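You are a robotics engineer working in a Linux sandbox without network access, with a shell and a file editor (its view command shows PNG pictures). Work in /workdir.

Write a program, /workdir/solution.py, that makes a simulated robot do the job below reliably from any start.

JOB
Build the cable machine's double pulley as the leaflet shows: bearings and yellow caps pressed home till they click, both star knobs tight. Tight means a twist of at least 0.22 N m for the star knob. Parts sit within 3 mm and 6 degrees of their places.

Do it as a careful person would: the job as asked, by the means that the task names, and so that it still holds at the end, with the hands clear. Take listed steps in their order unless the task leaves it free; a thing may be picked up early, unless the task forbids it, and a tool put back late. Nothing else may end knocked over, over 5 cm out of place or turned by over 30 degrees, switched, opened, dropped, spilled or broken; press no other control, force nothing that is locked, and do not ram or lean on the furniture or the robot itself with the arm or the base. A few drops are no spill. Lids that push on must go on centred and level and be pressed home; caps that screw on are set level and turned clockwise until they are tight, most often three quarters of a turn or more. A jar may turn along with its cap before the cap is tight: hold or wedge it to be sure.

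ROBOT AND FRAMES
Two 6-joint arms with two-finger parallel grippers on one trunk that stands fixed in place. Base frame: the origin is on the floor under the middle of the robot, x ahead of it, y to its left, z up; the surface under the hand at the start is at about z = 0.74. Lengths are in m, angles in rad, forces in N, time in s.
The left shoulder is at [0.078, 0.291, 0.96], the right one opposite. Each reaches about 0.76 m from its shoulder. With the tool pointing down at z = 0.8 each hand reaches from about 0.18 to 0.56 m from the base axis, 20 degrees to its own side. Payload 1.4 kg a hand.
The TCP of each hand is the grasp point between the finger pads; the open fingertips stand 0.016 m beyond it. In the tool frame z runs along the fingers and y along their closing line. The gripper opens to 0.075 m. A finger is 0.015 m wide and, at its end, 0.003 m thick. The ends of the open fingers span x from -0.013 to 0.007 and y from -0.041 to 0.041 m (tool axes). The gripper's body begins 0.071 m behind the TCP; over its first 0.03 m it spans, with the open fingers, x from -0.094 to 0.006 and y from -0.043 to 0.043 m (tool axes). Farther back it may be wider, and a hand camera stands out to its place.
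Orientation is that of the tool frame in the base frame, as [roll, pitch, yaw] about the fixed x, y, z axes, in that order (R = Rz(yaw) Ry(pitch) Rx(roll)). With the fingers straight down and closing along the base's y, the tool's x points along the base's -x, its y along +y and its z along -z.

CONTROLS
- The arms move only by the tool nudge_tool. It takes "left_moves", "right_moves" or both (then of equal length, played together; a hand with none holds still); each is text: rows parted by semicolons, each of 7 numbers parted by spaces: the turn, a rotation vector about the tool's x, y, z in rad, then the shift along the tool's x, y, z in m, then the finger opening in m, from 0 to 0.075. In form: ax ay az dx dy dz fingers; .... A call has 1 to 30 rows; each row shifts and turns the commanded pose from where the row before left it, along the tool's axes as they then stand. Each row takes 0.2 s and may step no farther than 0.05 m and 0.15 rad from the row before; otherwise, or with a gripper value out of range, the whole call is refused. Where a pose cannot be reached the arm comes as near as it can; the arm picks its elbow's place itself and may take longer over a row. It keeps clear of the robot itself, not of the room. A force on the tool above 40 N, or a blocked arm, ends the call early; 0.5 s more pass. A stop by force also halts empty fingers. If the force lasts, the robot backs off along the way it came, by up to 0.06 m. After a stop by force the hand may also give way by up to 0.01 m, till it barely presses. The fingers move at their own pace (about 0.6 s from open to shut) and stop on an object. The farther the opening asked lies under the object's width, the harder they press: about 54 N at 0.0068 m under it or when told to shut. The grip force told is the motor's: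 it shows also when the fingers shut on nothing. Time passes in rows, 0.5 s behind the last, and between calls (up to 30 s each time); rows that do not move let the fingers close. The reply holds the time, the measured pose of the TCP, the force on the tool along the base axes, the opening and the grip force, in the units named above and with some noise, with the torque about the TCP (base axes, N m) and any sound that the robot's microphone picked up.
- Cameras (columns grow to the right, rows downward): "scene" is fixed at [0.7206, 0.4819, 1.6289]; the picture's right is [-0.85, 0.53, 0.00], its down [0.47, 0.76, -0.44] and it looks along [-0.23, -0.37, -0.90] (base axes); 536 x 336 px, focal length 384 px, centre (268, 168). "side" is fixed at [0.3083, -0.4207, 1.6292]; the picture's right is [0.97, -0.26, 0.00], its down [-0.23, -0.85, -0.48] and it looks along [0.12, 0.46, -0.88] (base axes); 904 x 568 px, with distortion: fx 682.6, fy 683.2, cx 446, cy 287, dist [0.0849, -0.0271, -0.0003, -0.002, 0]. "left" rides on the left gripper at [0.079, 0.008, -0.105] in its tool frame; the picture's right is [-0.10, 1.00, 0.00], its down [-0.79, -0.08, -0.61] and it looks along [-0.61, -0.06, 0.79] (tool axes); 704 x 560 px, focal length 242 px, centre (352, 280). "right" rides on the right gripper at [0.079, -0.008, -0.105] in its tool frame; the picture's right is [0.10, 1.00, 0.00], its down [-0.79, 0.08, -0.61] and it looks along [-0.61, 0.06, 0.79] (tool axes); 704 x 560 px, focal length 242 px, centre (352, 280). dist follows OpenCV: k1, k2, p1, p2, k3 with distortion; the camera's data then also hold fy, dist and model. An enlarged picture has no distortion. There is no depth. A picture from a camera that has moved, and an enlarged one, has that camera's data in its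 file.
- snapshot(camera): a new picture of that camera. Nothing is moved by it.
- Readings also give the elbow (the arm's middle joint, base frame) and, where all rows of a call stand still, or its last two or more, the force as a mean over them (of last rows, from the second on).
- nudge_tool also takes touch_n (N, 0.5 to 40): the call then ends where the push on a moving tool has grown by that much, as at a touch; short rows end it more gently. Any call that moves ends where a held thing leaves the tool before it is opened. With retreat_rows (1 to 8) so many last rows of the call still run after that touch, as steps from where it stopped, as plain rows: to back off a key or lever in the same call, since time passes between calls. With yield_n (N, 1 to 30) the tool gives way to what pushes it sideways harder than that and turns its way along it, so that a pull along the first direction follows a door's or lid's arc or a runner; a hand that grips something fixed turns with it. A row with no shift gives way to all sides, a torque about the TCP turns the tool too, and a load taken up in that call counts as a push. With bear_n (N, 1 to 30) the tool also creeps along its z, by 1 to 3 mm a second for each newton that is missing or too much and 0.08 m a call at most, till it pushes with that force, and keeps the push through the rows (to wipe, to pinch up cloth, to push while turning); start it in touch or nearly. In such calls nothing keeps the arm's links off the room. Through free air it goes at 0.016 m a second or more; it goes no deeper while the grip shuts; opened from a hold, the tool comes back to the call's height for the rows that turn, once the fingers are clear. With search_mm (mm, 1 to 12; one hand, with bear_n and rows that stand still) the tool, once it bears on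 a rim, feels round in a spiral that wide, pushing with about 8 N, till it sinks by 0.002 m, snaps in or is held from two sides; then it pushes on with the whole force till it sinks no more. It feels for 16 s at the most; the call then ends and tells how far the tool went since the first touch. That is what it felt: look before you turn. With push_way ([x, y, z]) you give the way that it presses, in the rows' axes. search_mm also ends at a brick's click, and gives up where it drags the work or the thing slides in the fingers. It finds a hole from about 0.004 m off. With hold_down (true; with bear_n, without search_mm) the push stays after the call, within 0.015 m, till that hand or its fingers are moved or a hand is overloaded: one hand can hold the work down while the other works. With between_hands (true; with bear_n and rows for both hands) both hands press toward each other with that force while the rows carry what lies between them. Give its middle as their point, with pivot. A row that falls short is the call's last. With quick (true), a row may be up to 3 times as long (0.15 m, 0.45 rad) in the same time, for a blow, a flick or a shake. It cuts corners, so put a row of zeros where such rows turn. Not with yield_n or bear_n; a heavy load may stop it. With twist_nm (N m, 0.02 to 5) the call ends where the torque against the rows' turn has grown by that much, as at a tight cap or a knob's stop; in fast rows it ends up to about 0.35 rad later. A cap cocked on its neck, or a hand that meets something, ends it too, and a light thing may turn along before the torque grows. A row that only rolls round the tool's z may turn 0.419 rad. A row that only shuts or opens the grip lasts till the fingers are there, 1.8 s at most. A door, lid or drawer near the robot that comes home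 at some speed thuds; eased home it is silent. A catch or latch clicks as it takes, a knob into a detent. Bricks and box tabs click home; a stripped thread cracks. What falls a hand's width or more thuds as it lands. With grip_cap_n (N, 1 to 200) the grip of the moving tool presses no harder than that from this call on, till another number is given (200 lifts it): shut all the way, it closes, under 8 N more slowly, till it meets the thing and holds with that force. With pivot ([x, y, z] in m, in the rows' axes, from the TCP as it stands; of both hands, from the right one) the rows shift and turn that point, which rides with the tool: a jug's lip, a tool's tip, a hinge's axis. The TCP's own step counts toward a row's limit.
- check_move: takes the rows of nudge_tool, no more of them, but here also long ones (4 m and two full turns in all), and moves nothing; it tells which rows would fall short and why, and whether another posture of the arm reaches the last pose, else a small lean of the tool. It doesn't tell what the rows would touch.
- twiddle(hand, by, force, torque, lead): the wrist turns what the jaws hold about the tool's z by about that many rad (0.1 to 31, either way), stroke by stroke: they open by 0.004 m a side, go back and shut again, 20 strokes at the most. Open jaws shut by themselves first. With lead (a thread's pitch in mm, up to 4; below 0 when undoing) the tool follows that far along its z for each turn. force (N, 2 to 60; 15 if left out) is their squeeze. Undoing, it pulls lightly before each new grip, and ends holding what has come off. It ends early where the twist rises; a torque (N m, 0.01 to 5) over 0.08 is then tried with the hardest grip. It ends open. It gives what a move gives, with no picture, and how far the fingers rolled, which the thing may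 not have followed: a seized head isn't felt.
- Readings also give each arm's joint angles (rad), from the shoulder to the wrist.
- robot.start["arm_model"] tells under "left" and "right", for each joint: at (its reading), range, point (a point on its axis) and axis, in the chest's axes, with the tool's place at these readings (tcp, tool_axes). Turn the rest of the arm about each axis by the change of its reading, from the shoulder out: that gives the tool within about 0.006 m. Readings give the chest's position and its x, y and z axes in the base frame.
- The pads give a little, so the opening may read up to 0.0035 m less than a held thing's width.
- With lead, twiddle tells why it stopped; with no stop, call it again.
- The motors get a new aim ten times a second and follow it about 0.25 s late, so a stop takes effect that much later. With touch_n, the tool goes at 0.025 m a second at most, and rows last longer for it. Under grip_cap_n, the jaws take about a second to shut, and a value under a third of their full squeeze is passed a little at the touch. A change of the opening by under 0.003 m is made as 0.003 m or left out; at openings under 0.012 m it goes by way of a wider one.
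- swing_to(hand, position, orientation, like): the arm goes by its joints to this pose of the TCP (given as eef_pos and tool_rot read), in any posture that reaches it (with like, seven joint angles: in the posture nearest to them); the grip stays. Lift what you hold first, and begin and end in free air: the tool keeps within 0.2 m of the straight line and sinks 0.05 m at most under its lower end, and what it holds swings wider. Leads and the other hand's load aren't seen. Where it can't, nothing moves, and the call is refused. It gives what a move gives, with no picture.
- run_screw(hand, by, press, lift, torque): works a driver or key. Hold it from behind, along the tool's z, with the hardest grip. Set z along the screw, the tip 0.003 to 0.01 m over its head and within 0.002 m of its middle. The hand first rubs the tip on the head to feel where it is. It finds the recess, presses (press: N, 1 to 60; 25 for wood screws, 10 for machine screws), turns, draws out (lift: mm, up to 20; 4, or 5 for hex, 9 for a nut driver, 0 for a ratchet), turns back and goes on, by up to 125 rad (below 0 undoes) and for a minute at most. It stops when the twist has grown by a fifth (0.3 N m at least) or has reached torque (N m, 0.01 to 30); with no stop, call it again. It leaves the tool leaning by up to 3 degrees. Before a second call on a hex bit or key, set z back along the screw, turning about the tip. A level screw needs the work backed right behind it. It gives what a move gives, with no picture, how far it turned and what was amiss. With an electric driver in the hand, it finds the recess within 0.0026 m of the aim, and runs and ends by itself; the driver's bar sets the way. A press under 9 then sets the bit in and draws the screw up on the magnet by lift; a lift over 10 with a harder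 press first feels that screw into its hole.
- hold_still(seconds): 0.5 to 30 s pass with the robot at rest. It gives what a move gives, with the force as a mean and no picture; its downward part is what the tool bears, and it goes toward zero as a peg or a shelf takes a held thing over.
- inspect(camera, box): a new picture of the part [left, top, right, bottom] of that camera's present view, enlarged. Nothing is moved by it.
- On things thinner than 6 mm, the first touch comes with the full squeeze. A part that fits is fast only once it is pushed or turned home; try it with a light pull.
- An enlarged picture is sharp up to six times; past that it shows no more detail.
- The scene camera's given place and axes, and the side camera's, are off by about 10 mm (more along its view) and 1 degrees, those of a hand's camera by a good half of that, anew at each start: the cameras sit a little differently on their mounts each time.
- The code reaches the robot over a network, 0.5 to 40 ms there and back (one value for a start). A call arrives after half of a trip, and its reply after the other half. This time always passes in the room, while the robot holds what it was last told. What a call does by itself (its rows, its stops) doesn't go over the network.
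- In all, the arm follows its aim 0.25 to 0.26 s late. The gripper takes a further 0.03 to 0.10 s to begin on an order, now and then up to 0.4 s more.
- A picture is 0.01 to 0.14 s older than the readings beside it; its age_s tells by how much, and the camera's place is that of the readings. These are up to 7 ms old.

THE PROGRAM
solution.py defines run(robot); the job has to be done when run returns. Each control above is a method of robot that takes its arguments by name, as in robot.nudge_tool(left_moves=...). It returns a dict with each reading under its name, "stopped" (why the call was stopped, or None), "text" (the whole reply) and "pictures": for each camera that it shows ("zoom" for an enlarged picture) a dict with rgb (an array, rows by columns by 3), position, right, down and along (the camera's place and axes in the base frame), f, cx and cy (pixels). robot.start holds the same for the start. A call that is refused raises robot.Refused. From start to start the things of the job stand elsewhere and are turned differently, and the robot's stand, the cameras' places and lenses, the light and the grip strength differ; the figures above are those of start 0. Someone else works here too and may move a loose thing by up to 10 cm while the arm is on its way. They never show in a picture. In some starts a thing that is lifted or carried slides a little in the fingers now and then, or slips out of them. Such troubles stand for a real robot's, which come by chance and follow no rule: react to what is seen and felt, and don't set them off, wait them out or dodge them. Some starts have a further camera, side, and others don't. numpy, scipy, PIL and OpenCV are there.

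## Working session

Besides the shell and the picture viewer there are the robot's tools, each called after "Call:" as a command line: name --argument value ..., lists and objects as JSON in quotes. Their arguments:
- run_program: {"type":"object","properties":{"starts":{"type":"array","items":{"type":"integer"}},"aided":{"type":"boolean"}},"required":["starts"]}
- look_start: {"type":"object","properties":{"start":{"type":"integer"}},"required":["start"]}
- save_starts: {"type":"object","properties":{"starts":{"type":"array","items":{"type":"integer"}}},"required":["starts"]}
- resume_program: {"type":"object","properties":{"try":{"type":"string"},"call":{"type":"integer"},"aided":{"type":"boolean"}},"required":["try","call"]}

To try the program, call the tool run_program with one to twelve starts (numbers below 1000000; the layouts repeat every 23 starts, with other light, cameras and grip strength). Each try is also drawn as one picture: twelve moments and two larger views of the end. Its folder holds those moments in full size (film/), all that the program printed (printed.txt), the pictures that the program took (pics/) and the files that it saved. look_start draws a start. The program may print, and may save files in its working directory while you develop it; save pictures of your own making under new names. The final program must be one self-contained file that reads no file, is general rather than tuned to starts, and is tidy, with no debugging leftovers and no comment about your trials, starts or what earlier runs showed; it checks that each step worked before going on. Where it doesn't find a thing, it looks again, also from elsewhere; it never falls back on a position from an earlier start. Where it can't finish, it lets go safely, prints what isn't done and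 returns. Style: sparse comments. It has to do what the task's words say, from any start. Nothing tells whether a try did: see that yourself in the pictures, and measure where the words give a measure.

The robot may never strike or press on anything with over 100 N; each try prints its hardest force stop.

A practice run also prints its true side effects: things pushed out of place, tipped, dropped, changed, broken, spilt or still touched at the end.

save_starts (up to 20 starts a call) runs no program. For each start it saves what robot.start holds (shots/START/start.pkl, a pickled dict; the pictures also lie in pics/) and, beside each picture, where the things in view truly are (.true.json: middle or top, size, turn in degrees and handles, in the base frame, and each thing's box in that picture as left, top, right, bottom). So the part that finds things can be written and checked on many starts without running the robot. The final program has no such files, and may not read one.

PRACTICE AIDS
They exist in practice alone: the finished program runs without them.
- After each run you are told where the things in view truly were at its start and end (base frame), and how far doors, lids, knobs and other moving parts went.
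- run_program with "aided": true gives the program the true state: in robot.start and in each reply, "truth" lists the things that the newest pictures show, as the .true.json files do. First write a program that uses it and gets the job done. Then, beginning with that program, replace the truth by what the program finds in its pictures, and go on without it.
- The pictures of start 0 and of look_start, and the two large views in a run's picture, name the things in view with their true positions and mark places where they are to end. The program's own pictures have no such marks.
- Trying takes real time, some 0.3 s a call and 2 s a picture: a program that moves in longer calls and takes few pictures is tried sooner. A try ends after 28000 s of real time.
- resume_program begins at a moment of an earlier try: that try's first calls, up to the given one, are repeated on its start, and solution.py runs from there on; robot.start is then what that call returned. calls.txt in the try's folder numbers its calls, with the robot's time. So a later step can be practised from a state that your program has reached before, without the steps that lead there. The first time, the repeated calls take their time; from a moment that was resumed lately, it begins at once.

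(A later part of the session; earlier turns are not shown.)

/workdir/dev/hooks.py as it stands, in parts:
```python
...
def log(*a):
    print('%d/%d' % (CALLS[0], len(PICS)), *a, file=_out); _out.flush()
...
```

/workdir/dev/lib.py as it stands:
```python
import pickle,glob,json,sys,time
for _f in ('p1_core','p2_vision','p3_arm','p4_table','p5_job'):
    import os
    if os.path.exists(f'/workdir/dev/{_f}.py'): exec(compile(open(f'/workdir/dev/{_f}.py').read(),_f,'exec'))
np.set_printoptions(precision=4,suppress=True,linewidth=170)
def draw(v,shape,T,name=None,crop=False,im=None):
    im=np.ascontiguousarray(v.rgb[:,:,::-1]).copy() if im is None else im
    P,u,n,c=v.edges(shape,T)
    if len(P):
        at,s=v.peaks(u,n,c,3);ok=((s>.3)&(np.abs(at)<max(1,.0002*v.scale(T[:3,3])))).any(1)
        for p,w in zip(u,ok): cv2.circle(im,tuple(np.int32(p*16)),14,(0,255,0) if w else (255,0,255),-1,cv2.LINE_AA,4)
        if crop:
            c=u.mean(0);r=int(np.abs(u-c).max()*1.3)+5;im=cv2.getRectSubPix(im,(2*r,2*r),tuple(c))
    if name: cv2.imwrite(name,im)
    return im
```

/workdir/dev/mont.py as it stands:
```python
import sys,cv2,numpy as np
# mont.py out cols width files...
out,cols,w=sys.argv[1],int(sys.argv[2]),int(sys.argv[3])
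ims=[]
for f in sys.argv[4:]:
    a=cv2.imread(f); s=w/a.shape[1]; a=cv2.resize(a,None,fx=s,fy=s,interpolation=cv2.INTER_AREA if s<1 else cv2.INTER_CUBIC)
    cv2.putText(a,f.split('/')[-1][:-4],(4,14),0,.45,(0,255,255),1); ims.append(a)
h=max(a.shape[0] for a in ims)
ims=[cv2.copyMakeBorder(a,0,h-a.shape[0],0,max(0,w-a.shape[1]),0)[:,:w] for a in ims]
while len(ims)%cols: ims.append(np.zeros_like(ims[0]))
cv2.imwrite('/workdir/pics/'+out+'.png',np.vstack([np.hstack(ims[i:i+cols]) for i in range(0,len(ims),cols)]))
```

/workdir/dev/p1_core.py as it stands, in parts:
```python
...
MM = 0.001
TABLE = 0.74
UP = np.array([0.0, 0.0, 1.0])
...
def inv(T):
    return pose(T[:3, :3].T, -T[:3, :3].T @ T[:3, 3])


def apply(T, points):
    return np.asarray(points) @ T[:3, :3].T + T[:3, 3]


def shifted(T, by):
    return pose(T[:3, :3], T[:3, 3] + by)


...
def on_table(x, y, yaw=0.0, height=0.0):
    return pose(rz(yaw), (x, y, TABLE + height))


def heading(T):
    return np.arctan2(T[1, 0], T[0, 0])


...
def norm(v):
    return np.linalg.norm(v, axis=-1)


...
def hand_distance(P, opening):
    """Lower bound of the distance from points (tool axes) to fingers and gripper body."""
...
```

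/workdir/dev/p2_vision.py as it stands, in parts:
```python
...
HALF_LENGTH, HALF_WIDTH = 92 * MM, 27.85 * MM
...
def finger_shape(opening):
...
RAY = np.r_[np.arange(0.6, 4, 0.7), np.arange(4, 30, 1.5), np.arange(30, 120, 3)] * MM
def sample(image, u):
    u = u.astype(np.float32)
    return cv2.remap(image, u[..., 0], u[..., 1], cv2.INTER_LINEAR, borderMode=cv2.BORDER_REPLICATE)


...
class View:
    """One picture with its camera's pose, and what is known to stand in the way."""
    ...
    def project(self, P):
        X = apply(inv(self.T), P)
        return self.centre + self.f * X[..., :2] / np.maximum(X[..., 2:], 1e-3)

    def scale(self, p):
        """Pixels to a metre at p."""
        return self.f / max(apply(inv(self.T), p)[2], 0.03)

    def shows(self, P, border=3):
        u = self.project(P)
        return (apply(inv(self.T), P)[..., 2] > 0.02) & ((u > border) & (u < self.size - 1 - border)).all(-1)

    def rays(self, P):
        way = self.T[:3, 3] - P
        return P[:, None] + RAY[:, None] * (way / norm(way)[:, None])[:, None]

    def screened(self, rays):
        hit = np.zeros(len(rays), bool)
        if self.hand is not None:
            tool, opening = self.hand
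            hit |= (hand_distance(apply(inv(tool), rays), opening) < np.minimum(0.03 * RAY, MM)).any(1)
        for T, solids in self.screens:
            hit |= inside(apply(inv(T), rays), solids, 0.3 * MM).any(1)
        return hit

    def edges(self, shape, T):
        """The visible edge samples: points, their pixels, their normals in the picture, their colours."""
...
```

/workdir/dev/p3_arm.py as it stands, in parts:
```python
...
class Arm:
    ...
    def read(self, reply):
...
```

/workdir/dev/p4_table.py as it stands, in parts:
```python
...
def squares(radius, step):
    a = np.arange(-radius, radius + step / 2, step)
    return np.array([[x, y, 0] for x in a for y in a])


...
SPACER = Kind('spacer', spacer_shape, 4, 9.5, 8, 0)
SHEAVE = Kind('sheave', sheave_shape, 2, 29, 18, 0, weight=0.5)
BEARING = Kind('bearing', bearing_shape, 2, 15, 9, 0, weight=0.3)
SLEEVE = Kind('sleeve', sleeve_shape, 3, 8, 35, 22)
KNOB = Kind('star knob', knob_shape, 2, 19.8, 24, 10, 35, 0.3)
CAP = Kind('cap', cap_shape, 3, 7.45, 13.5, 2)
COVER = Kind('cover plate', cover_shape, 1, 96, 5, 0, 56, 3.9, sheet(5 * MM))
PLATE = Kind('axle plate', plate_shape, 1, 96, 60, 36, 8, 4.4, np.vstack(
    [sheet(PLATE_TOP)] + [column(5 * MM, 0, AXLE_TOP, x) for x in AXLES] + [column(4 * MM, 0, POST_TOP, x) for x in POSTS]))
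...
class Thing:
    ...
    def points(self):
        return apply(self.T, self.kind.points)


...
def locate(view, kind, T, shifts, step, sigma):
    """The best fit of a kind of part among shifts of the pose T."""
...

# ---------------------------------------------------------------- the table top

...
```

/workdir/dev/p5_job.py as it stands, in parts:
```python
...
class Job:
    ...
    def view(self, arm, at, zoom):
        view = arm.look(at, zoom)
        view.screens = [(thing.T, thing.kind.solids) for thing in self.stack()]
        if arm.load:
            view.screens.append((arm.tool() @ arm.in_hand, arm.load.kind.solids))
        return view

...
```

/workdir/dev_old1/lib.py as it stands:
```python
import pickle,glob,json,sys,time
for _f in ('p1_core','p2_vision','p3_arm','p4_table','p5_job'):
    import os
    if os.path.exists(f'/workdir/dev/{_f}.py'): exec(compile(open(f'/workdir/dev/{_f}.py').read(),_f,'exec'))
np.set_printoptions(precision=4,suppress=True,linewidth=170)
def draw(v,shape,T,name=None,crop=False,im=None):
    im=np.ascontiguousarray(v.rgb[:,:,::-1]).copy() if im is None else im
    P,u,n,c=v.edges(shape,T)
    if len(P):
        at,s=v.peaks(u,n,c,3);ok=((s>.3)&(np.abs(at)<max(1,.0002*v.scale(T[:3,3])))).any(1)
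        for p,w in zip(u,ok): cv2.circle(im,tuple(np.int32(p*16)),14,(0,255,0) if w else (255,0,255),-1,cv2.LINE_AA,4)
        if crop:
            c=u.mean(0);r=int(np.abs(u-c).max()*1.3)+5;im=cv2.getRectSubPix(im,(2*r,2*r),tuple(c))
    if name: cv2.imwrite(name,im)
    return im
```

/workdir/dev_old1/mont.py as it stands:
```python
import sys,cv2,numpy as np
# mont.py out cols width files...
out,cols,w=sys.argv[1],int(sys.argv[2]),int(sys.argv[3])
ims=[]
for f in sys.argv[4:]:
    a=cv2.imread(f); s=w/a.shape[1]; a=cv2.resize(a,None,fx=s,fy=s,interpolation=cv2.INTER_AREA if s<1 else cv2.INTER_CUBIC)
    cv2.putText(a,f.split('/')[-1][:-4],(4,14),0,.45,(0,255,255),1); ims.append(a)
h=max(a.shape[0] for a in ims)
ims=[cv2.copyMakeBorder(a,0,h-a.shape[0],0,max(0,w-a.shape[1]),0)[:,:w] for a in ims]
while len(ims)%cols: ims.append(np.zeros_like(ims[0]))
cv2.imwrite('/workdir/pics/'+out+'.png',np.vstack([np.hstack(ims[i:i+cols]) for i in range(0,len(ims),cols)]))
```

```bash
cd /workdir; sed -n 11,30p runs/012_start0/out.txt | cut -c1-150; sed -n 16,78p runs/012_start2/out.txt | cut -c1-150; cat > dev/sh.py <<'E'
from lib import *
# sh.py run_start cols width n n n : draws the last (or best) fit of each shape in these pictures
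run=sys.argv[1];L=pickle.load(open(f'/workdir/runs/{run}/log.pkl','rb'))
KINDS={k.name:k for k in(SPACER,SHEAVE,BEARING,SLEEVE,KNOB,CAP,COVER,PLATE)}
def load(n,L=L,run=run):
    p=L['PICS'][n];v=View(dict(rgb=cv2.imread(f'/workdir/runs/{run}/v{n:03d}.jpg')[:,:,::-1],f=p['f'],cx=p['centre'][0]+.5,cy=p['centre'][1]+.5),p['T']);return v,p
def setup(v,f):
    v.T=f['cam'];v.hand=f['hand'];v.screens=[(T,KINDS[k].solids) for T,k in f['screens'] if k]
if __name__=='__main__':
  out=[]
  for a in sys.argv[4:]:
    n=int(a.rstrip('r'));v,p=load(n);im=np.clip(v.rgb[:,:,::-1]*(110/max(v.rgb.mean(),60)),0,255).astype(np.uint8).copy();best={}
    for f in p['fits']:
        if f['shape'] not in best or f['quality']>best[f['shape']]['quality']: best[f['shape']]=f
    for k,f in best.items():
        shape=globals().get(k) if k!='shape' else finger_shape(.075)
        if shape and a[-1]!='r': setup(v,f);draw(v,shape,f['T'],im=im)
    cv2.imwrite(f'/tmp/{n}.png',im);out.append(f'/tmp/{n}.png')
  os.system('python3 /workdir/dev/mont.py m %s %s %s'%(sys.argv[2],sys.argv[3],' '.join(out)))
E
cd dev; python3 sh.py 012_start7 3 450 7 8 9; cp ../pics/m.png /tmp/a.png;  python3 sh.py 012_start5 3 450 14 15 16; python3 mont.py m 1 1350 /tmp/a.png ../pics/m.png
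```

```text
40/19 stations 1658 [np.float64(3.67), np.float64(3.67), np.float64(3.67), np.float64(3.81), np.float64(3.81)] now inf
40/19 PICK axle plate left yaw 6 tilt 20 [418.4 78.4 739.8]
45/20 plate left q 0.84 n 278 [-0.4 2.1 1.7 -1.5 -0.5 0.3]
47/21 plate left q 0.90 n 282 [0.7 -0.8 -0.3 -0.3 -0.1 0.0]
50/21 at [-3.4 0.1 36.0]
52/21 grip w 7.6 f 23
52/21 PUT axle plate [365.0 0.0 740.0] -1.5707963267948968
56/21 down [362.4 0.6 741.4] w 7.6
60/22 plate left q 0.86 n 288 [-5.7 1.3 0.2 0.1 -0.1 1.6]
60/22 CHECKPOINT 0 sim 98 real 85 cpu 7
60/22 PICK spacer left yaw 15 tilt 20 [537.0 415.0 740.0]
64/23 thing spacer q 0.98 n 96 [1.2 0.2 0.2 -7.3 13.5 -1.3] [529.7 428.5 738.7]
66/24 thing spacer q 0.18 n 17 [-0.0 -0.1 -0.1 2.8 3.6 -0.2] [532.5 432.1 738.5]
66/24 Traceback (most recent call last):
  File "solution.py", line 1435, in run
    job.build()
    ~~~~~~~~~^^
  File "solution.py", line 1340, in build
    self.mount(*step)
    ~~~~~~~~~~^^^^^^^
53/21 grip w 7.7 f 17
53/21 PUT axle plate [440.0 0.0 740.0] -1.5707963267948968
57/21 down [438.0 2.4 741.4] w 7.7
61/22 plate left q 0.83 n 361 [-3.8 -1.2 -8.1 0.3 -0.5 1.4]
61/22 CHECKPOINT 0 sim 93 real 79 cpu 5
61/22 PICK spacer left yaw -15 tilt 20 [490.0 188.0 740.0]
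65/23 thing spacer q 0.98 n 95 [0.0 -0.6 -0.1 4.0 1.8 -0.1] [494.0 189.8 739.9]
67/24 thing spacer q 0.96 n 93 [1.0 1.3 2.3 0.2 0.2 -0.1] [494.3 190.0 739.8]
70/24 at [-4.1 0.5 0.3]
72/24 grip w 17.8 f 33
74/25 load spacer q 0.72 n 58 [-1.2 6.5 0.5 -0.1 -0.0 0.2] w 17.8
74/25 THREAD spacer -0.041 cost 0.30 yaw 0 [2.3 -0.0 17.9] [-346.4 0.5 -938.1]
76/26 plate left q 0.83 n 290 [1.2 0.6 -3.0 0.0 0.0 -1.0]
76/26 post q 0.78 n 47 [0.1 0.0 0.0]
77/27 load spacer q 0.89 n 70 [-6.3 -2.7 2.2 0.2 0.1 -0.3] w 17.8
79/28 plate left q 0.86 n 307 [-1.5 -0.1 -0.7 -0.4 -0.2 0.2]
84/29 plate left q 0.88 n 299 [-0.3 -0.6 1.8 0.8 0.5 -0.0]
85/29 aligned (0, 0) [0.1 -0.3 -0.5 -2.2] [0.3 0.9 2.6]
86/29 dipped [-0.3 -1.2 -3.3]
87/29 sunk [0.5 -0.4 44.3] [ 0.6  0.4 -0.7]
88/29 sunk [-0.2 0.3 24.8] [ 1.5 -0.2  0. ]
89/29 sunk [-0.5 0.5 5.2] [ 1.8 -0.8 -0.1]
90/29 sunk [-0.2 0.5 1.3] [-1.  -0.2  2.4]
94/30 plate left q 0.90 n 364 [0.1 0.2 -2.3 0.9 0.1 -0.0]
94/30 mounted spacer q 0.73 n 46 [-0.0 0.2 1.2] [-0.8 2.6 1000.0]
94/30 CHECKPOINT 1 sim 138 real 122 cpu 6
94/30 PICK spacer left yaw -15 tilt 20 [276.0 228.0 740.0]
97/31 thing spacer q 0.97 n 94 [0.2 -0.5 -0.1 4.6 1.5 0.5] [280.6 229.5 740.5]
98/31    ! left hand out of reach, approached as far as the arm can: row 4 (row 4: the arm would meet the robot's body; short by 0.011 m and 0.0 rad)
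99/32 thing spacer q 0.96 n 93 [-0.1 -0.6 -0.4 -0.4 -0.5 0.1] [280.3 229.0 740.6]
100/32    ! left hand out of reach, approached as far as the arm can: row 1 (row 1: the arm would meet the robot's body; short by 0.019 m and 0.035 ra
101/32    ! left hand out of reach, approached as far as the arm can: row 1 (row 1: the arm would meet the robot's body; short by 0.021 m and 0.035 ra
102/32    ! left hand out of reach, approached as far as the arm can: row 1 (row 1: the arm would meet the robot's body; short by 0.025 m and 0.035 ra
103/32    ! left hand out of reach, approached as far as the arm can: row 1 (row 1: the arm would meet the robot's body; short by 0.014 m and 0.052 ra
104/32    ! left hand out of reach, approached as far as the arm can: row 1 (row 1: the arm would meet the robot's body; short by 0.016 m and 0.035 ra
105/32    ! left hand out of reach, approached as far as the arm can: row 1 (row 1: the arm would meet the robot's body; short by 0.016 m and 0.035 ra
106/32    ! left hand out of reach, approached as far as the arm can: row 1 (row 1: the arm would meet the robot's body; short by 0.017 m and 0.035 ra
107/32    ! left hand out of reach, approached as far as the arm can: row 1 (row 1: the arm would meet the robot's body; short by 0.017 m and 0.035 ra
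108/32    ! left hand out of reach, approached as far as the arm can: row 1 (row 1: the arm would meet the robot's body; short by 0.017 m and 0.035 ra
109/32    ! left hand out of reach, approached as far as the arm can: row 1 (row 1: the arm would meet the robot's body; short by 0.017 m and 0.035 ra
110/32    ! left hand out of reach, approached as far as the arm can: row 1 (row 1: the arm would meet the robot's body; short by 0.017 m and 0.035 ra
111/32    ! left hand out of reach, approached as far as the arm can: row 1 (row 1: the arm would meet the robot's body; short by 0.016 m and 0.035 ra
112/32    ! left hand out of reach, approached as far as the arm can: row 1 (row 1: the arm would meet the robot's body; short by 0.017 m and 0.035 ra
113/32    ! left hand out of reach, approached as far as the arm can: row 1 (row 1: the arm would meet the robot's body; short by 0.016 m and 0.035 ra
114/32    ! left hand out of reach, approached as far as the arm can: row 3 (row 3: the arm would meet the robot's body; short by 0.005 m and 0.0 rad)
115/32    ! left hand out of reach, approached as far as the arm can: row 1 (row 1: the arm would meet the robot's body; short by 0.03 m and 0.052 rad
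116/32    ! left hand out of reach, approached as far as the arm can: row 1 (row 1: the arm would meet the robot's body; short by 0.031 m and 0.052 ra
117/32    ! left hand out of reach, approached as far as the arm can: row 1 (row 1: the arm would meet the robot's body; short by 0.03 m and 0.052 rad
118/32    ! left hand out of reach, approached as far as the arm can: row 1 (row 1: the arm would meet the robot's body; short by 0.019 m and 0.052 ra
119/32    ! left hand out of reach, approached as far as the arm can: row 1 (row 1: the arm would meet the robot's body; short by 0.018 m and 0.035 ra
120/32    ! left hand out of reach, approached as far as the arm can: row 1 (row 1: the arm would meet the robot's body; short by 0.019 m and 0.035 ra
121/32    ! left hand out of reach, approached as far as the arm can: row 1 (row 1: the arm would meet the robot's body; short by 0.019 m and 0.035 ra
122/32    ! left hand out of reach, approached as far as the arm can: row 1 (row 1: the arm would meet the robot's body; short by 0.018 m and 0.035 ra
123/32    ! left hand out of reach, approached as far as the arm can: row 1 (row 1: the arm would meet the robot's body; short by 0.02 m and 0.035 rad
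124/32    ! left hand out of reach, approached as far as the arm can: row 1 (row 1: the arm would meet the robot's body; short by 0.019 m and 0.035 ra
125/32    ! left hand out of reach, approached as far as the arm can: row 1 (row 1: the arm would meet the robot's body; short by 0.018 m and 0.035 ra
126/32    ! left hand out of reach, approached as far as the arm can: row 1 (row 1: the arm would meet the robot's body; short by 0.018 m and 0.035 ra
127/32    ! left hand out of reach, approached as far as the arm can: row 1 (row 1: the arm would meet the robot's body; short by 0.019 m and 0.035 ra
128/32    ! left hand out of reach, approached as far as the arm can: row 1 (row 1: the arm would meet the robot's body; short by 0.018 m and 0.035 ra
129/32    ! left hand out of reach, approached as far as the arm can: row 3 (row 3: the arm would meet the robot's body; short by 0.005 m and 0.017 ra
129/32 at [-59.4 16.2 27.2]
130/32    ! left hand out of reach, approached as far as the arm can: row 4 (row 4: the arm would meet the robot's body; short by 0.005 m and 0.0 rad)
131/32 grip w 12.8 f 0
```

View /workdir/pics/m.png

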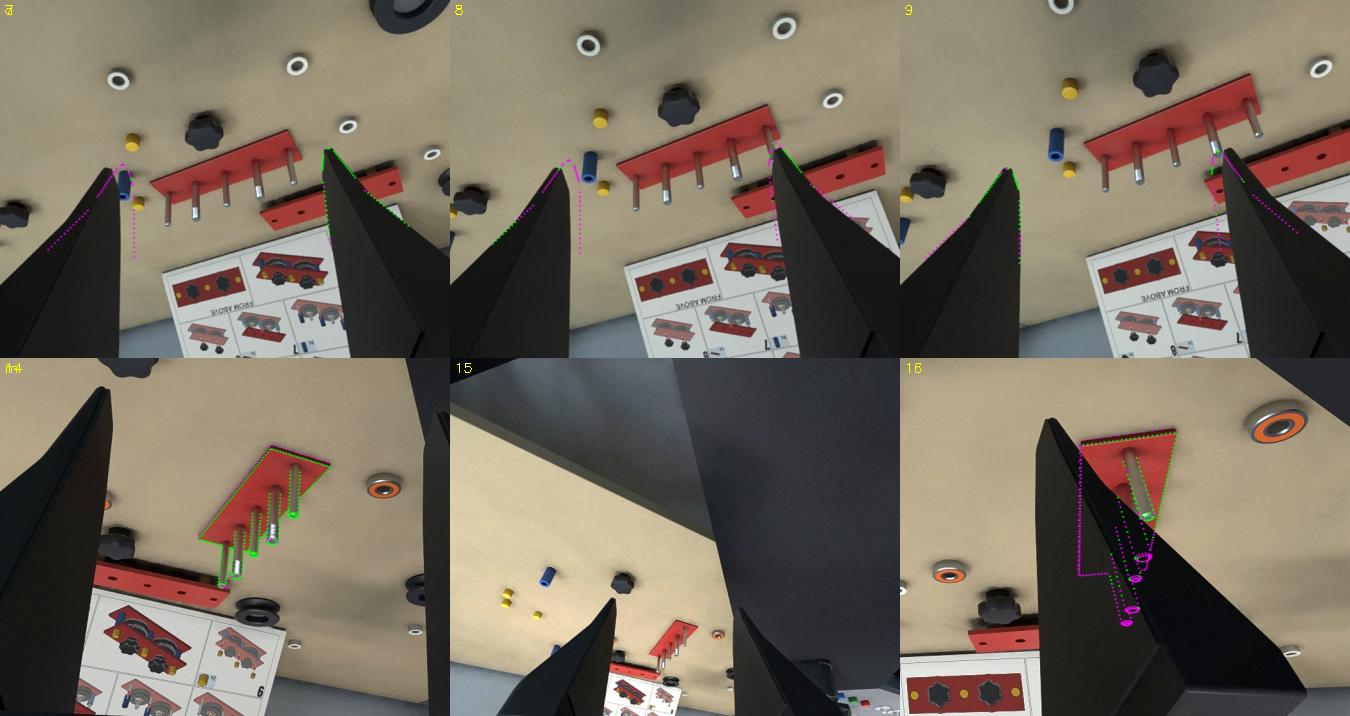

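```bash
cd /workdir/dev; python3 mont.py m 4 390 ../runs/012_start{0,2,5,7}/v000.jpg ../runs/012_start{0,2,5,7}/ground.png ../runs/012_start{0,2,5,7}/v005.jpg ../runs/012_start{0,2,5,7}/v003.jpg; python3 -c "
import cv2
print(cv2.imread('/workdir/runs/012_start0/v005.jpg').shape,cv2.imread('/workdir/runs/012_start7/v005.jpg').shape)
import json,glob
for s in range(12):
    d=json.load(open(glob.glob(f'/workdir/shots/{s}/pics/*scene.json')[0]));print(s,d['position'],d['along'],d['f'],d['cx'],d['cy'],d.get('dist'))"
```

```text
(336, 536, 3) (336, 536, 3)
0 [0.7206, 0.4819, 1.6289] [-0.2317, -0.3737, -0.8981] 383.9 268.0 168.0 None
1 [0.2611, 0.171, 1.8651] [0.1252, -0.0433, -0.9912] 342.4 268.0 168.0 None
2 [0.2073, -0.1573, 1.8286] [0.1872, 0.2701, -0.9445] 461.6 268.0 168.0 None
3 [0.1902, 0.3288, 1.786] [0.2825, -0.307, -0.9088] 365.2 268.0 168.0 None
4 [0.6631, -0.139, 1.7165] [-0.2065, 0.2246, -0.9523] 394.6 268.0 168.0 None
5 [0.347, -0.1596, 1.8764] [0.0377, 0.4412, -0.8966] 361.0 268.0 168.0 None
6 [0.1126, 0.2497, 1.7428] [0.3069, -0.2646, -0.9142] 461.6 268.0 168.0 None
7 [0.5312, -0.2258, 1.7921] [-0.0572, 0.2209, -0.9736] 353.4 268.0 168.0 None
8 [0.7864, -0.5869, 1.4792] [-0.4187, 0.5597, -0.7152] 331.2 268.0 168.0 None
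9 [0.1956, 0.0938, 1.8653] [0.1833, -0.017, -0.9829] 405.1 268.0 168.0 None
10 [0.2428, 0.1494, 1.8665] [0.2264, -0.1103, -0.9678] 442.6 268.0 168.0 None
11 [0.0797, -0.6817, 1.4704] [0.3931, 0.6002, -0.6966] 390.0 268.0 168.0 None
```

View /workdir/pics/m.png

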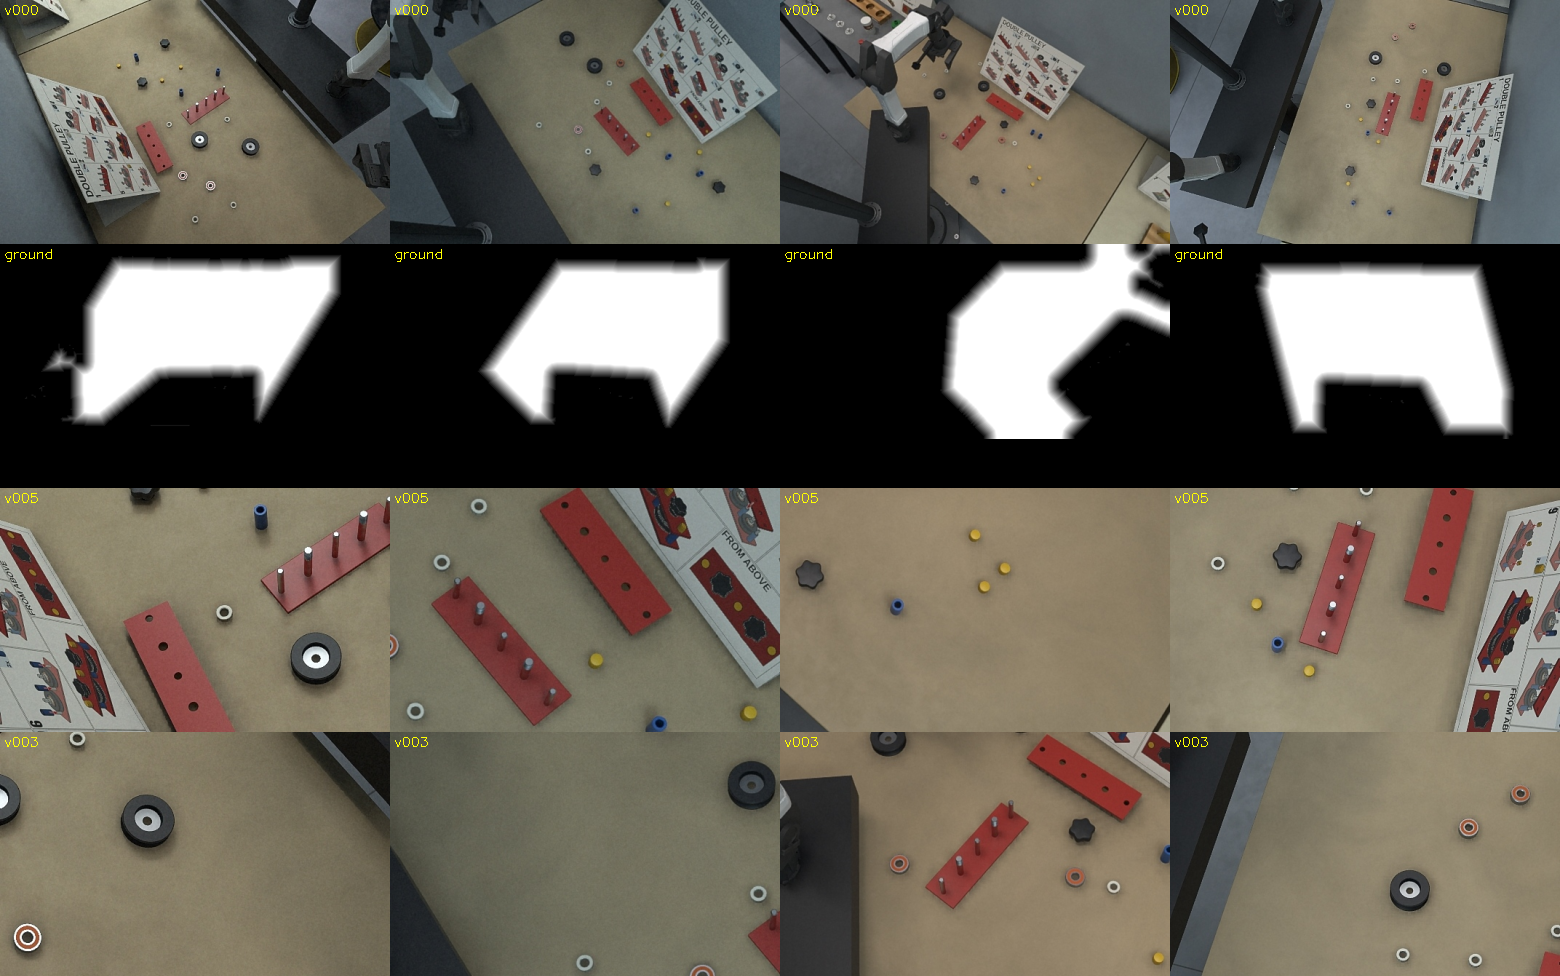

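```bash
cd /workdir/dev; python3 - <<'E'
s=open('p2_vision.py').read()
s=s.replace('''        if self.hand is not None:
            tool, opening = self.hand
            hit |= (hand_distance(apply(inv(tool), rays), opening) < np.minimum(0.03 * RAY, MM)).any(1)
''','''        if self.hand is not None:
            tool, opening = self.hand
            way = rays[:, 0] - self.T[:3, 3]
            steps = np.arange(0.05, 0.16, 0.003)
            near_eye = self.T[:3, 3] + steps[:, None] * (way / norm(way)[:, None])[:, None]
            hit |= (hand_distance(apply(inv(tool), rays), opening) < np.minimum(0.03 * RAY, MM)).any(1)
            hit |= ((hand_distance(apply(inv(tool), near_eye), opening) < MM) & (steps < norm(way)[:, None] - 0.1)).any(1)
''')
s=s.replace('''    def scale(self, p):''','''    def along_ray(self, p, height):
        """The point at a height above the table that this camera sees at the same pixel as p."""
        eye = self.T[:3, 3]
        return eye + (p - eye) * (TABLE + height - eye[2]) / (p[2] - eye[2])

    def scale(self, p):''')
s+='''

def panorama(robot, camera, T, n):
    """The camera's whole view, put together from n by n enlarged pictures."""
    lens = robot.start['pictures'][camera]
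    size = np.array(lens['rgb'].shape[1::-1])
    rgb, centre = np.zeros((*size[::-1] * n, 3), np.uint8), n * np.array([lens['cx'], lens['cy']])
    tile = size // n + 4
    for i, j in np.ndindex(n, n):
        corner = (size - tile) * [i, j] // (n - 1)
        picture = robot.inspect(camera=camera, box=[int(v) for v in (*corner, *(corner + tile))])['pictures']['zoom']
        scale = n * lens['f'] / picture['f']
        M = np.c_[scale * np.eye(2), centre - 0.5 - scale * (np.array([picture['cx'], picture['cy']]) - 0.5)]
        cv2.warpAffine(picture['rgb'], M, rgb.shape[1::-1], rgb, borderMode=cv2.BORDER_TRANSPARENT)
    return View({'rgb': rgb, 'f': n * lens['f'], 'cx': centre[0], 'cy': centre[1]}, T)
'''
open('p2_vision.py','w').write(s)
s=open('p4_table.py').read()
i=s.index('# ---------------------------------------------------------------- the table top')
s=s[:i]+'''# ---------------------------------------------------------------- finding things

class Ground:
    """A view laid flat on the table, with the places that have the table's tint."""
    CELL, LEVEL = 0.002, 0.008
    X, Y = np.arange(-0.1, 1.0, CELL), np.arange(-0.95, 0.95, CELL)
    # How each kind stands out (in brightness, redness, yellowness), and at what height it does.
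    LOOKS = {SHEAVE: ((-1, 0, -1), 0.012), KNOB: ((-1, 0, -1), 0.018), BEARING: ((0, 2, 0), 0.009),
             SLEEVE: ((0, -1, -1), 0.019), CAP: ((0, 0, 1), 0.008), SPACER: ((1, 0, -2), 0.008)}

    def __init__(self, view):
        self.view = view
        x, y = np.meshgrid(self.X, self.Y, indexing='ij')
        self.cells = np.dstack([x, y, np.full_like(x, TABLE + self.LEVEL)])
        r, g, b = cv2.split(np.log(sample(cv2.GaussianBlur(view.rgb, (0, 0), 1), view.project(self.cells)) + np.float32(8)))
        self.colour = cv2.merge([(r + g + b) / 3, r - g, g - b])
        shown = view.shows(self.cells) & (norm(self.cells - view.T[:3, 3]) < 2.2 * (view.T[2, 3] - TABLE))
        middle = self.colour[shown & (np.abs(x - 0.42) < 0.2) & (np.abs(y) < 0.6)]
        self.tint = np.median(middle[middle[:, 2] > np.percentile(middle[:, 2], 60) - 0.05], axis=0)
        self.colour = (self.colour - self.tint) * shown[..., None]
        self.top = shown & (norm(self.colour[..., 1:]) < 0.085) & (self.colour[..., 0] > -1)
        self.inland = None

    def cell(self, P):
        return tuple(np.clip(np.round((P[..., k] - axis[0]) / self.CELL).astype(int), 0, len(axis) - 1)
                     for k, axis in enumerate((self.X, self.Y)))

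    def response(self, look, distance, reach):
        """How well a patch, given by the distance from its edge, stands out with a look against the table round it."""
        a = np.arange(-int(reach / self.CELL), int(reach / self.CELL) + 1) * self.CELL
        d = distance(*np.meshgrid(a, a, indexing='ij'))

        def mean(image, where):
            return cv2.filter2D(np.float32(image), -1, np.float32(where / where.sum()))

        image = self.colour @ np.float32(look)
        return (mean(image, d < 0) - mean(image, (d > 0.003) & (d < 0.012))) * (mean(self.top, (d > 0.008) & (d < 0.024)) > 0.4)

    def best_spots(self, response, radius, count):
        size = 2 * int(radius / self.CELL) + 1
        spots = np.argwhere((response >= cv2.dilate(response, np.ones((size, size), np.uint8))) & (response > 0.1))
        return sorted(map(tuple, spots), key=lambda spot: -response[spot])[:count]

    def red_slabs(self, height):
        """Poses at which a plate at that height might lie."""
        def slab_at(yaw):
            c, s = np.cos(yaw), np.sin(yaw)
            return lambda x, y: np.maximum(np.abs(c * x + s * y) - HALF_LENGTH, np.abs(c * y - s * x) - HALF_WIDTH)

        yaws = np.radians(np.arange(0, 180, 6))
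        responses = np.array([self.response((0, 1, 0), slab_at(yaw), 0.125) for yaw in yaws])
        return [[on_table(*self.view.along_ray(self.cells[spot], z)[:2], yaws[responses[:, spot[0], spot[1]].argmax()]) for z in height]
                for spot in self.best_spots(responses.max(0), 0.04, 4)]

    def small_things(self, known):
        """All small parts in view, besides the known things."""
        found = []
        for kind, (look, height) in self.LOOKS.items():
            response = self.response(look, lambda x, y: np.hypot(x, y) - kind.radius, kind.radius + 0.025)
            matches = []
            for spot in self.best_spots(response, kind.radius + 0.004, kind.count + 10):
                T = on_table(*self.view.along_ray(self.cells[spot], height)[:2])
                if not any(self.covers(thing, self.cells[spot]) for thing in known + found):
                    shifts = squares(0.011 if kind is SLEEVE else 0.006, 0.001)
                    match = locate(self.view, kind, T, shifts, 0.001, [0.003, 0.003, 0.3, 0.02, 0.02, 0.002])
                    log('   cand', kind.name, f1(T[:2, 3]), 'r %.2f q %.2f n %d' % (response[spot], match.quality, match.count))
                    if match.quality > 0.6 and match.count > 40:
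                        matches.append((match.quality + 0.3 * min(1.0, response[spot]), match.T))
            for _, T in sorted(matches, key=lambda match: -match[0])[:kind.count]:
                if not any(norm(T[:2, 3] - thing.T[:2, 3]) < kind.radius for thing in found):
                    found.append(Thing(kind, on_table(*T[:2, 3], heading(T) if kind is KNOB else 0)))
        return found

    def image_of(self, thing):
        return np.array([self.view.along_ray(p, self.LEVEL) for p in thing.points()])

    def covers(self, thing, p):
        return cv2.pointPolygonTest(cv2.convexHull(np.float32(self.image_of(thing)[:, :2])), tuple(np.float32(p[:2])), True) > -0.002

    def mark_out(self, things):
        """Measures how far each place is from the edge of the table top, which goes on under the things."""
        top = self.top.astype(np.uint8)
        for thing in things:
            hull = cv2.convexHull(np.int32(self.cell(self.image_of(thing))).T[:, ::-1].copy())
            cv2.fillConvexPoly(top, hull, 1)
            cv2.polylines(top, [hull], True, 1, 15)
        top = cv2.morphologyEx(top, cv2.MORPH_CLOSE, np.ones((11, 11), np.uint8))
        self.inland = cv2.distanceTransform(top, cv2.DIST_L2, 5) * self.CELL

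    def margin(self, P):
        """The least distance of the points from the edge of the table top."""
        return self.inland[self.cell(P)].min()
'''
open('p4_table.py','w').write(s)
E
cat >> lib.py <<'E'
def f1(v,k=1e3): return '['+' '.join('%.1f'%x for x in np.ravel(v)*k)+']'
VERB=[0]
def log(*a):
    if VERB[0]: print(*a)
KINDS={k.name:k for k in(SPACER,SHEAVE,BEARING,SLEEVE,KNOB,CAP,COVER,PLATE)}
def pic(run,n,L=None):
    L=L or pickle.load(open(f'/workdir/runs/{run}/log.pkl','rb'))
    p=L['PICS'][n];return View(dict(rgb=cv2.imread(f'/workdir/runs/{run}/v{n:03d}.jpg')[:,:,::-1],f=p['f'],cx=p['centre'][0]+.5,cy=p['centre'][1]+.5),p['T']),p
E
cat > t3.py <<'E'
from lib import *
for s in (0,2,5,7):
    run=f'012_start{s}';v0,_=pic(run,0);rgb=cv2.resize(v0.rgb,None,fx=3,fy=3,interpolation=cv2.INTER_CUBIC);c=(v0.centre+.5)*3
    for n in range(1,7):
        v,_=pic(run,n);k=3*v0.f/v.f;cv2.warpAffine(np.ascontiguousarray(v.rgb),np.c_[k*np.eye(2),c-.5-k*v.centre],rgb.shape[1::-1],rgb,borderMode=cv2.BORDER_TRANSPARENT)
    v=View(dict(rgb=rgb,f=3*v0.f,cx=c[0],cy=c[1]),v0.T);t=time.time();g=Ground(v)
    truth=pickle.load(open(f'/workdir/runs/{run}/truth.pkl','rb'));known=[];print('==',s)
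    for Tp,Tc in g.red_slabs((.004,.019)):
        sig=[.005,.005,.1,.02,.02,.003];a=locate(v,PLATE,Tp,squares(.012,.002),.002,sig);b=locate(v,COVER,shifted(Tc,UP*.014),squares(.012,.002),.002,sig)
        print(f1(Tp[:2,3]),'plate %.2f cover %.2f'%(a.quality,b.quality))
        if max(a.quality,b.quality)>.55: known.append(Thing(PLATE,a.T) if a.quality>b.quality else Thing(COVER,b.T))
    t1=time.time();VERB[0]=s==int(sys.argv[1]);F=g.small_things(known);print('time',t1-t,time.time()-t1)
    for k in KINDS.values():
        print(k.name,[f1(min((T[:2,3]-f.T[:2,3] for n,T in truth if n==k.name),key=norm)) for f in F+known if f.kind is k])
E
python3 t3.py 2
```

```text
== 0
[657.7 116.3] plate 0.29 cover 0.57
[422.7 78.2] plate 0.82 cover 0.34
[730.0 -106.7] plate 0.15 cover 0.15
[728.0 -20.3] plate 0.32 cover 0.14
time 1.6272084712982178 1.2134366035461426
spacer []
sheave ['[-5.3 -3.0]', '[-4.8 -4.1]']
bearing []
sleeve []
star knob ['[-10.9 -20.7]']
cap []
cover plate ['[-4.1 -5.1]']
axle plate ['[-4.8 -3.5]']
== 2
[657.7 86.9] plate 0.37 cover 0.58
[493.1 66.8] plate 0.60 cover 0.43
[748.0 -59.6] plate 0.23 cover 0.14
   cand sheave [552.7 457.7] r 0.91 q 0.79 n 123
   cand sheave [572.6 308.3] r 0.89 q 0.82 n 128
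   cand sheave [642.4 -267.6] r 0.59 q 0.22 n 35
   cand sheave [353.5 -2.6] r 0.42 q 0.17 n 28
   cand sheave [154.2 475.6] r 0.37 q 0.20 n 31
   cand sheave [732.1 -100.2] r 0.36 q 0.28 n 44
   cand sheave [154.2 -104.2] r 0.33 q 0.10 n 15
   cand star knob [643.9 -270.9] r 0.95 q 0.78 n 87
   cand star knob [354.6 -3.4] r 0.67 q 0.90 n 99
   cand star knob [620.1 -199.6] r 0.50 q 0.26 n 29
   cand star knob [574.6 -100.5] r 0.46 q 0.26 n 29
   cand star knob [158.5 480.0] r 0.39 q 0.41 n 47
   cand star knob [158.5 -114.4] r 0.33 q 0.18 n 18
   cand star knob [382.4 -173.8] r 0.31 q 0.19 n 21
   cand bearing [657.6 267.6] r 0.53 q 0.79 n 104
   cand sleeve [578.2 -102.6] r 1.17 q 0.57 n 64
   cand sleeve [625.7 -205.5] r 1.16 q 0.59 n 67
   cand sleeve [384.2 -177.8] r 0.78 q 0.64 n 72
   cand sleeve [712.8 77.6] r 0.29 q 0.15 n 17
   cand sleeve [615.8 95.4] r 0.25 q 0.12 n 14
   cand sleeve [617.8 131.0] r 0.24 q 0.09 n 10
   cand sleeve [611.8 16.2] r 0.24 q 0.11 n 12
   cand sleeve [613.8 42.0] r 0.24 q 0.09 n 10
   cand sleeve [613.8 59.8] r 0.24 q 0.13 n 15
   cand sleeve [689.0 140.9] r 0.23 q 0.08 n 9
   cand sleeve [683.1 8.3] r 0.23 q 0.10 n 11
   cand cap [672.0 -150.0] r 0.74 q 0.58 n 48
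   cand cap [570.0 -6.0] r 0.68 q 0.59 n 49
   cand cap [480.0 -218.0] r 0.62 q 0.65 n 54
   cand cap [628.0 -190.0] r 0.16 q 0.28 n 23
   cand cap [624.0 -220.0] r 0.15 q 0.31 n 26
   cand cap [576.0 -88.0] r 0.15 q 0.35 n 29
   cand cap [582.0 -118.0] r 0.15 q 0.24 n 20
   cand cap [600.0 -104.0] r 0.11 q 0.18 n 15
   cand spacer [632.0 -206.0] r 0.64 q 0.31 n 30
   cand spacer [584.0 -104.0] r 0.62 q 0.35 n 34
   cand spacer [742.0 -130.0] r 0.55 q 0.29 n 28
   cand spacer [710.0 -106.0] r 0.45 q 0.16 n 16
   cand spacer [718.0 88.0] r 0.43 q 0.21 n 21
   cand spacer [498.0 190.0] r 0.37 q 0.95 n 94
   cand spacer [878.0 -136.0] r 0.37 q 0.16 n 16
   cand spacer [576.0 224.0] r 0.36 q 0.91 n 89
   cand spacer [728.0 232.0] r 0.36 q 0.19 n 19
   cand spacer [860.0 322.0] r 0.36 q 0.18 n 18
   cand spacer [712.0 -26.0] r 0.35 q 0.15 n 15
   cand spacer [372.0 62.0] r 0.35 q 0.92 n 90
   cand spacer [710.0 -58.0] r 0.34 q 0.14 n 14
time 1.4045357704162598 1.094360589981079
spacer ['[-8.7 -1.9]', '[-8.0 -4.8]', '[-9.4 0.4]']
sheave ['[-10.1 1.1]', '[-13.6 1.9]']
bearing ['[-9.2 1.9]']
sleeve ['[-1.6 -7.2]']
star knob ['[-6.0 -5.9]', '[1.2 -3.2]']
cap ['[191.3 67.3]']
cover plate ['[-5.4 -0.6]']
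axle plate ['[-7.0 -3.5]']
== 5
[548.7 472.2] plate 0.33 cover 0.48
[364.1 347.8] plate 0.69 cover 0.66
[723.3 460.2] plate 0.25 cover 0.26
time 1.4768974781036377 1.2976603507995605
spacer []
sheave ['[-25.3 -9.0]', '[-30.7 -9.6]']
bearing ['[-23.5 -4.1]', '[-29.9 -2.1]']
sleeve ['[-26.9 4.0]']
star knob ['[-30.4 -3.8]', '[-25.0 2.5]']
cap ['[-31.2 78.9]', '[-65.2 55.2]', '[-31.3 2.6]']
cover plate []
axle plate ['[-26.1 -2.3]']
== 7
[680.6 169.5] plate 0.25 cover 0.71
[554.1 73.1] plate 0.85 cover 0.49
[618.3 119.3] plate 0.17 cover 0.07
[789.0 -107.5] plate 0.29 cover 0.21
time 1.5450663566589355 1.0660371780395508
spacer []
sheave ['[2.9 -13.8]', '[3.3 -19.4]']
bearing ['[0.5 -17.8]']
sleeve ['[7.9 -16.5]', '[8.6 -15.4]', '[5.6 -16.4]']
star knob ['[4.9 -17.6]', '[7.0 -16.8]']
cap ['[8.1 -16.7]', '[-67.6 -208.0]', '[25.5 -280.9]']
cover plate ['[3.4 -14.5]']
axle plate ['[4.7 -17.0]']
```

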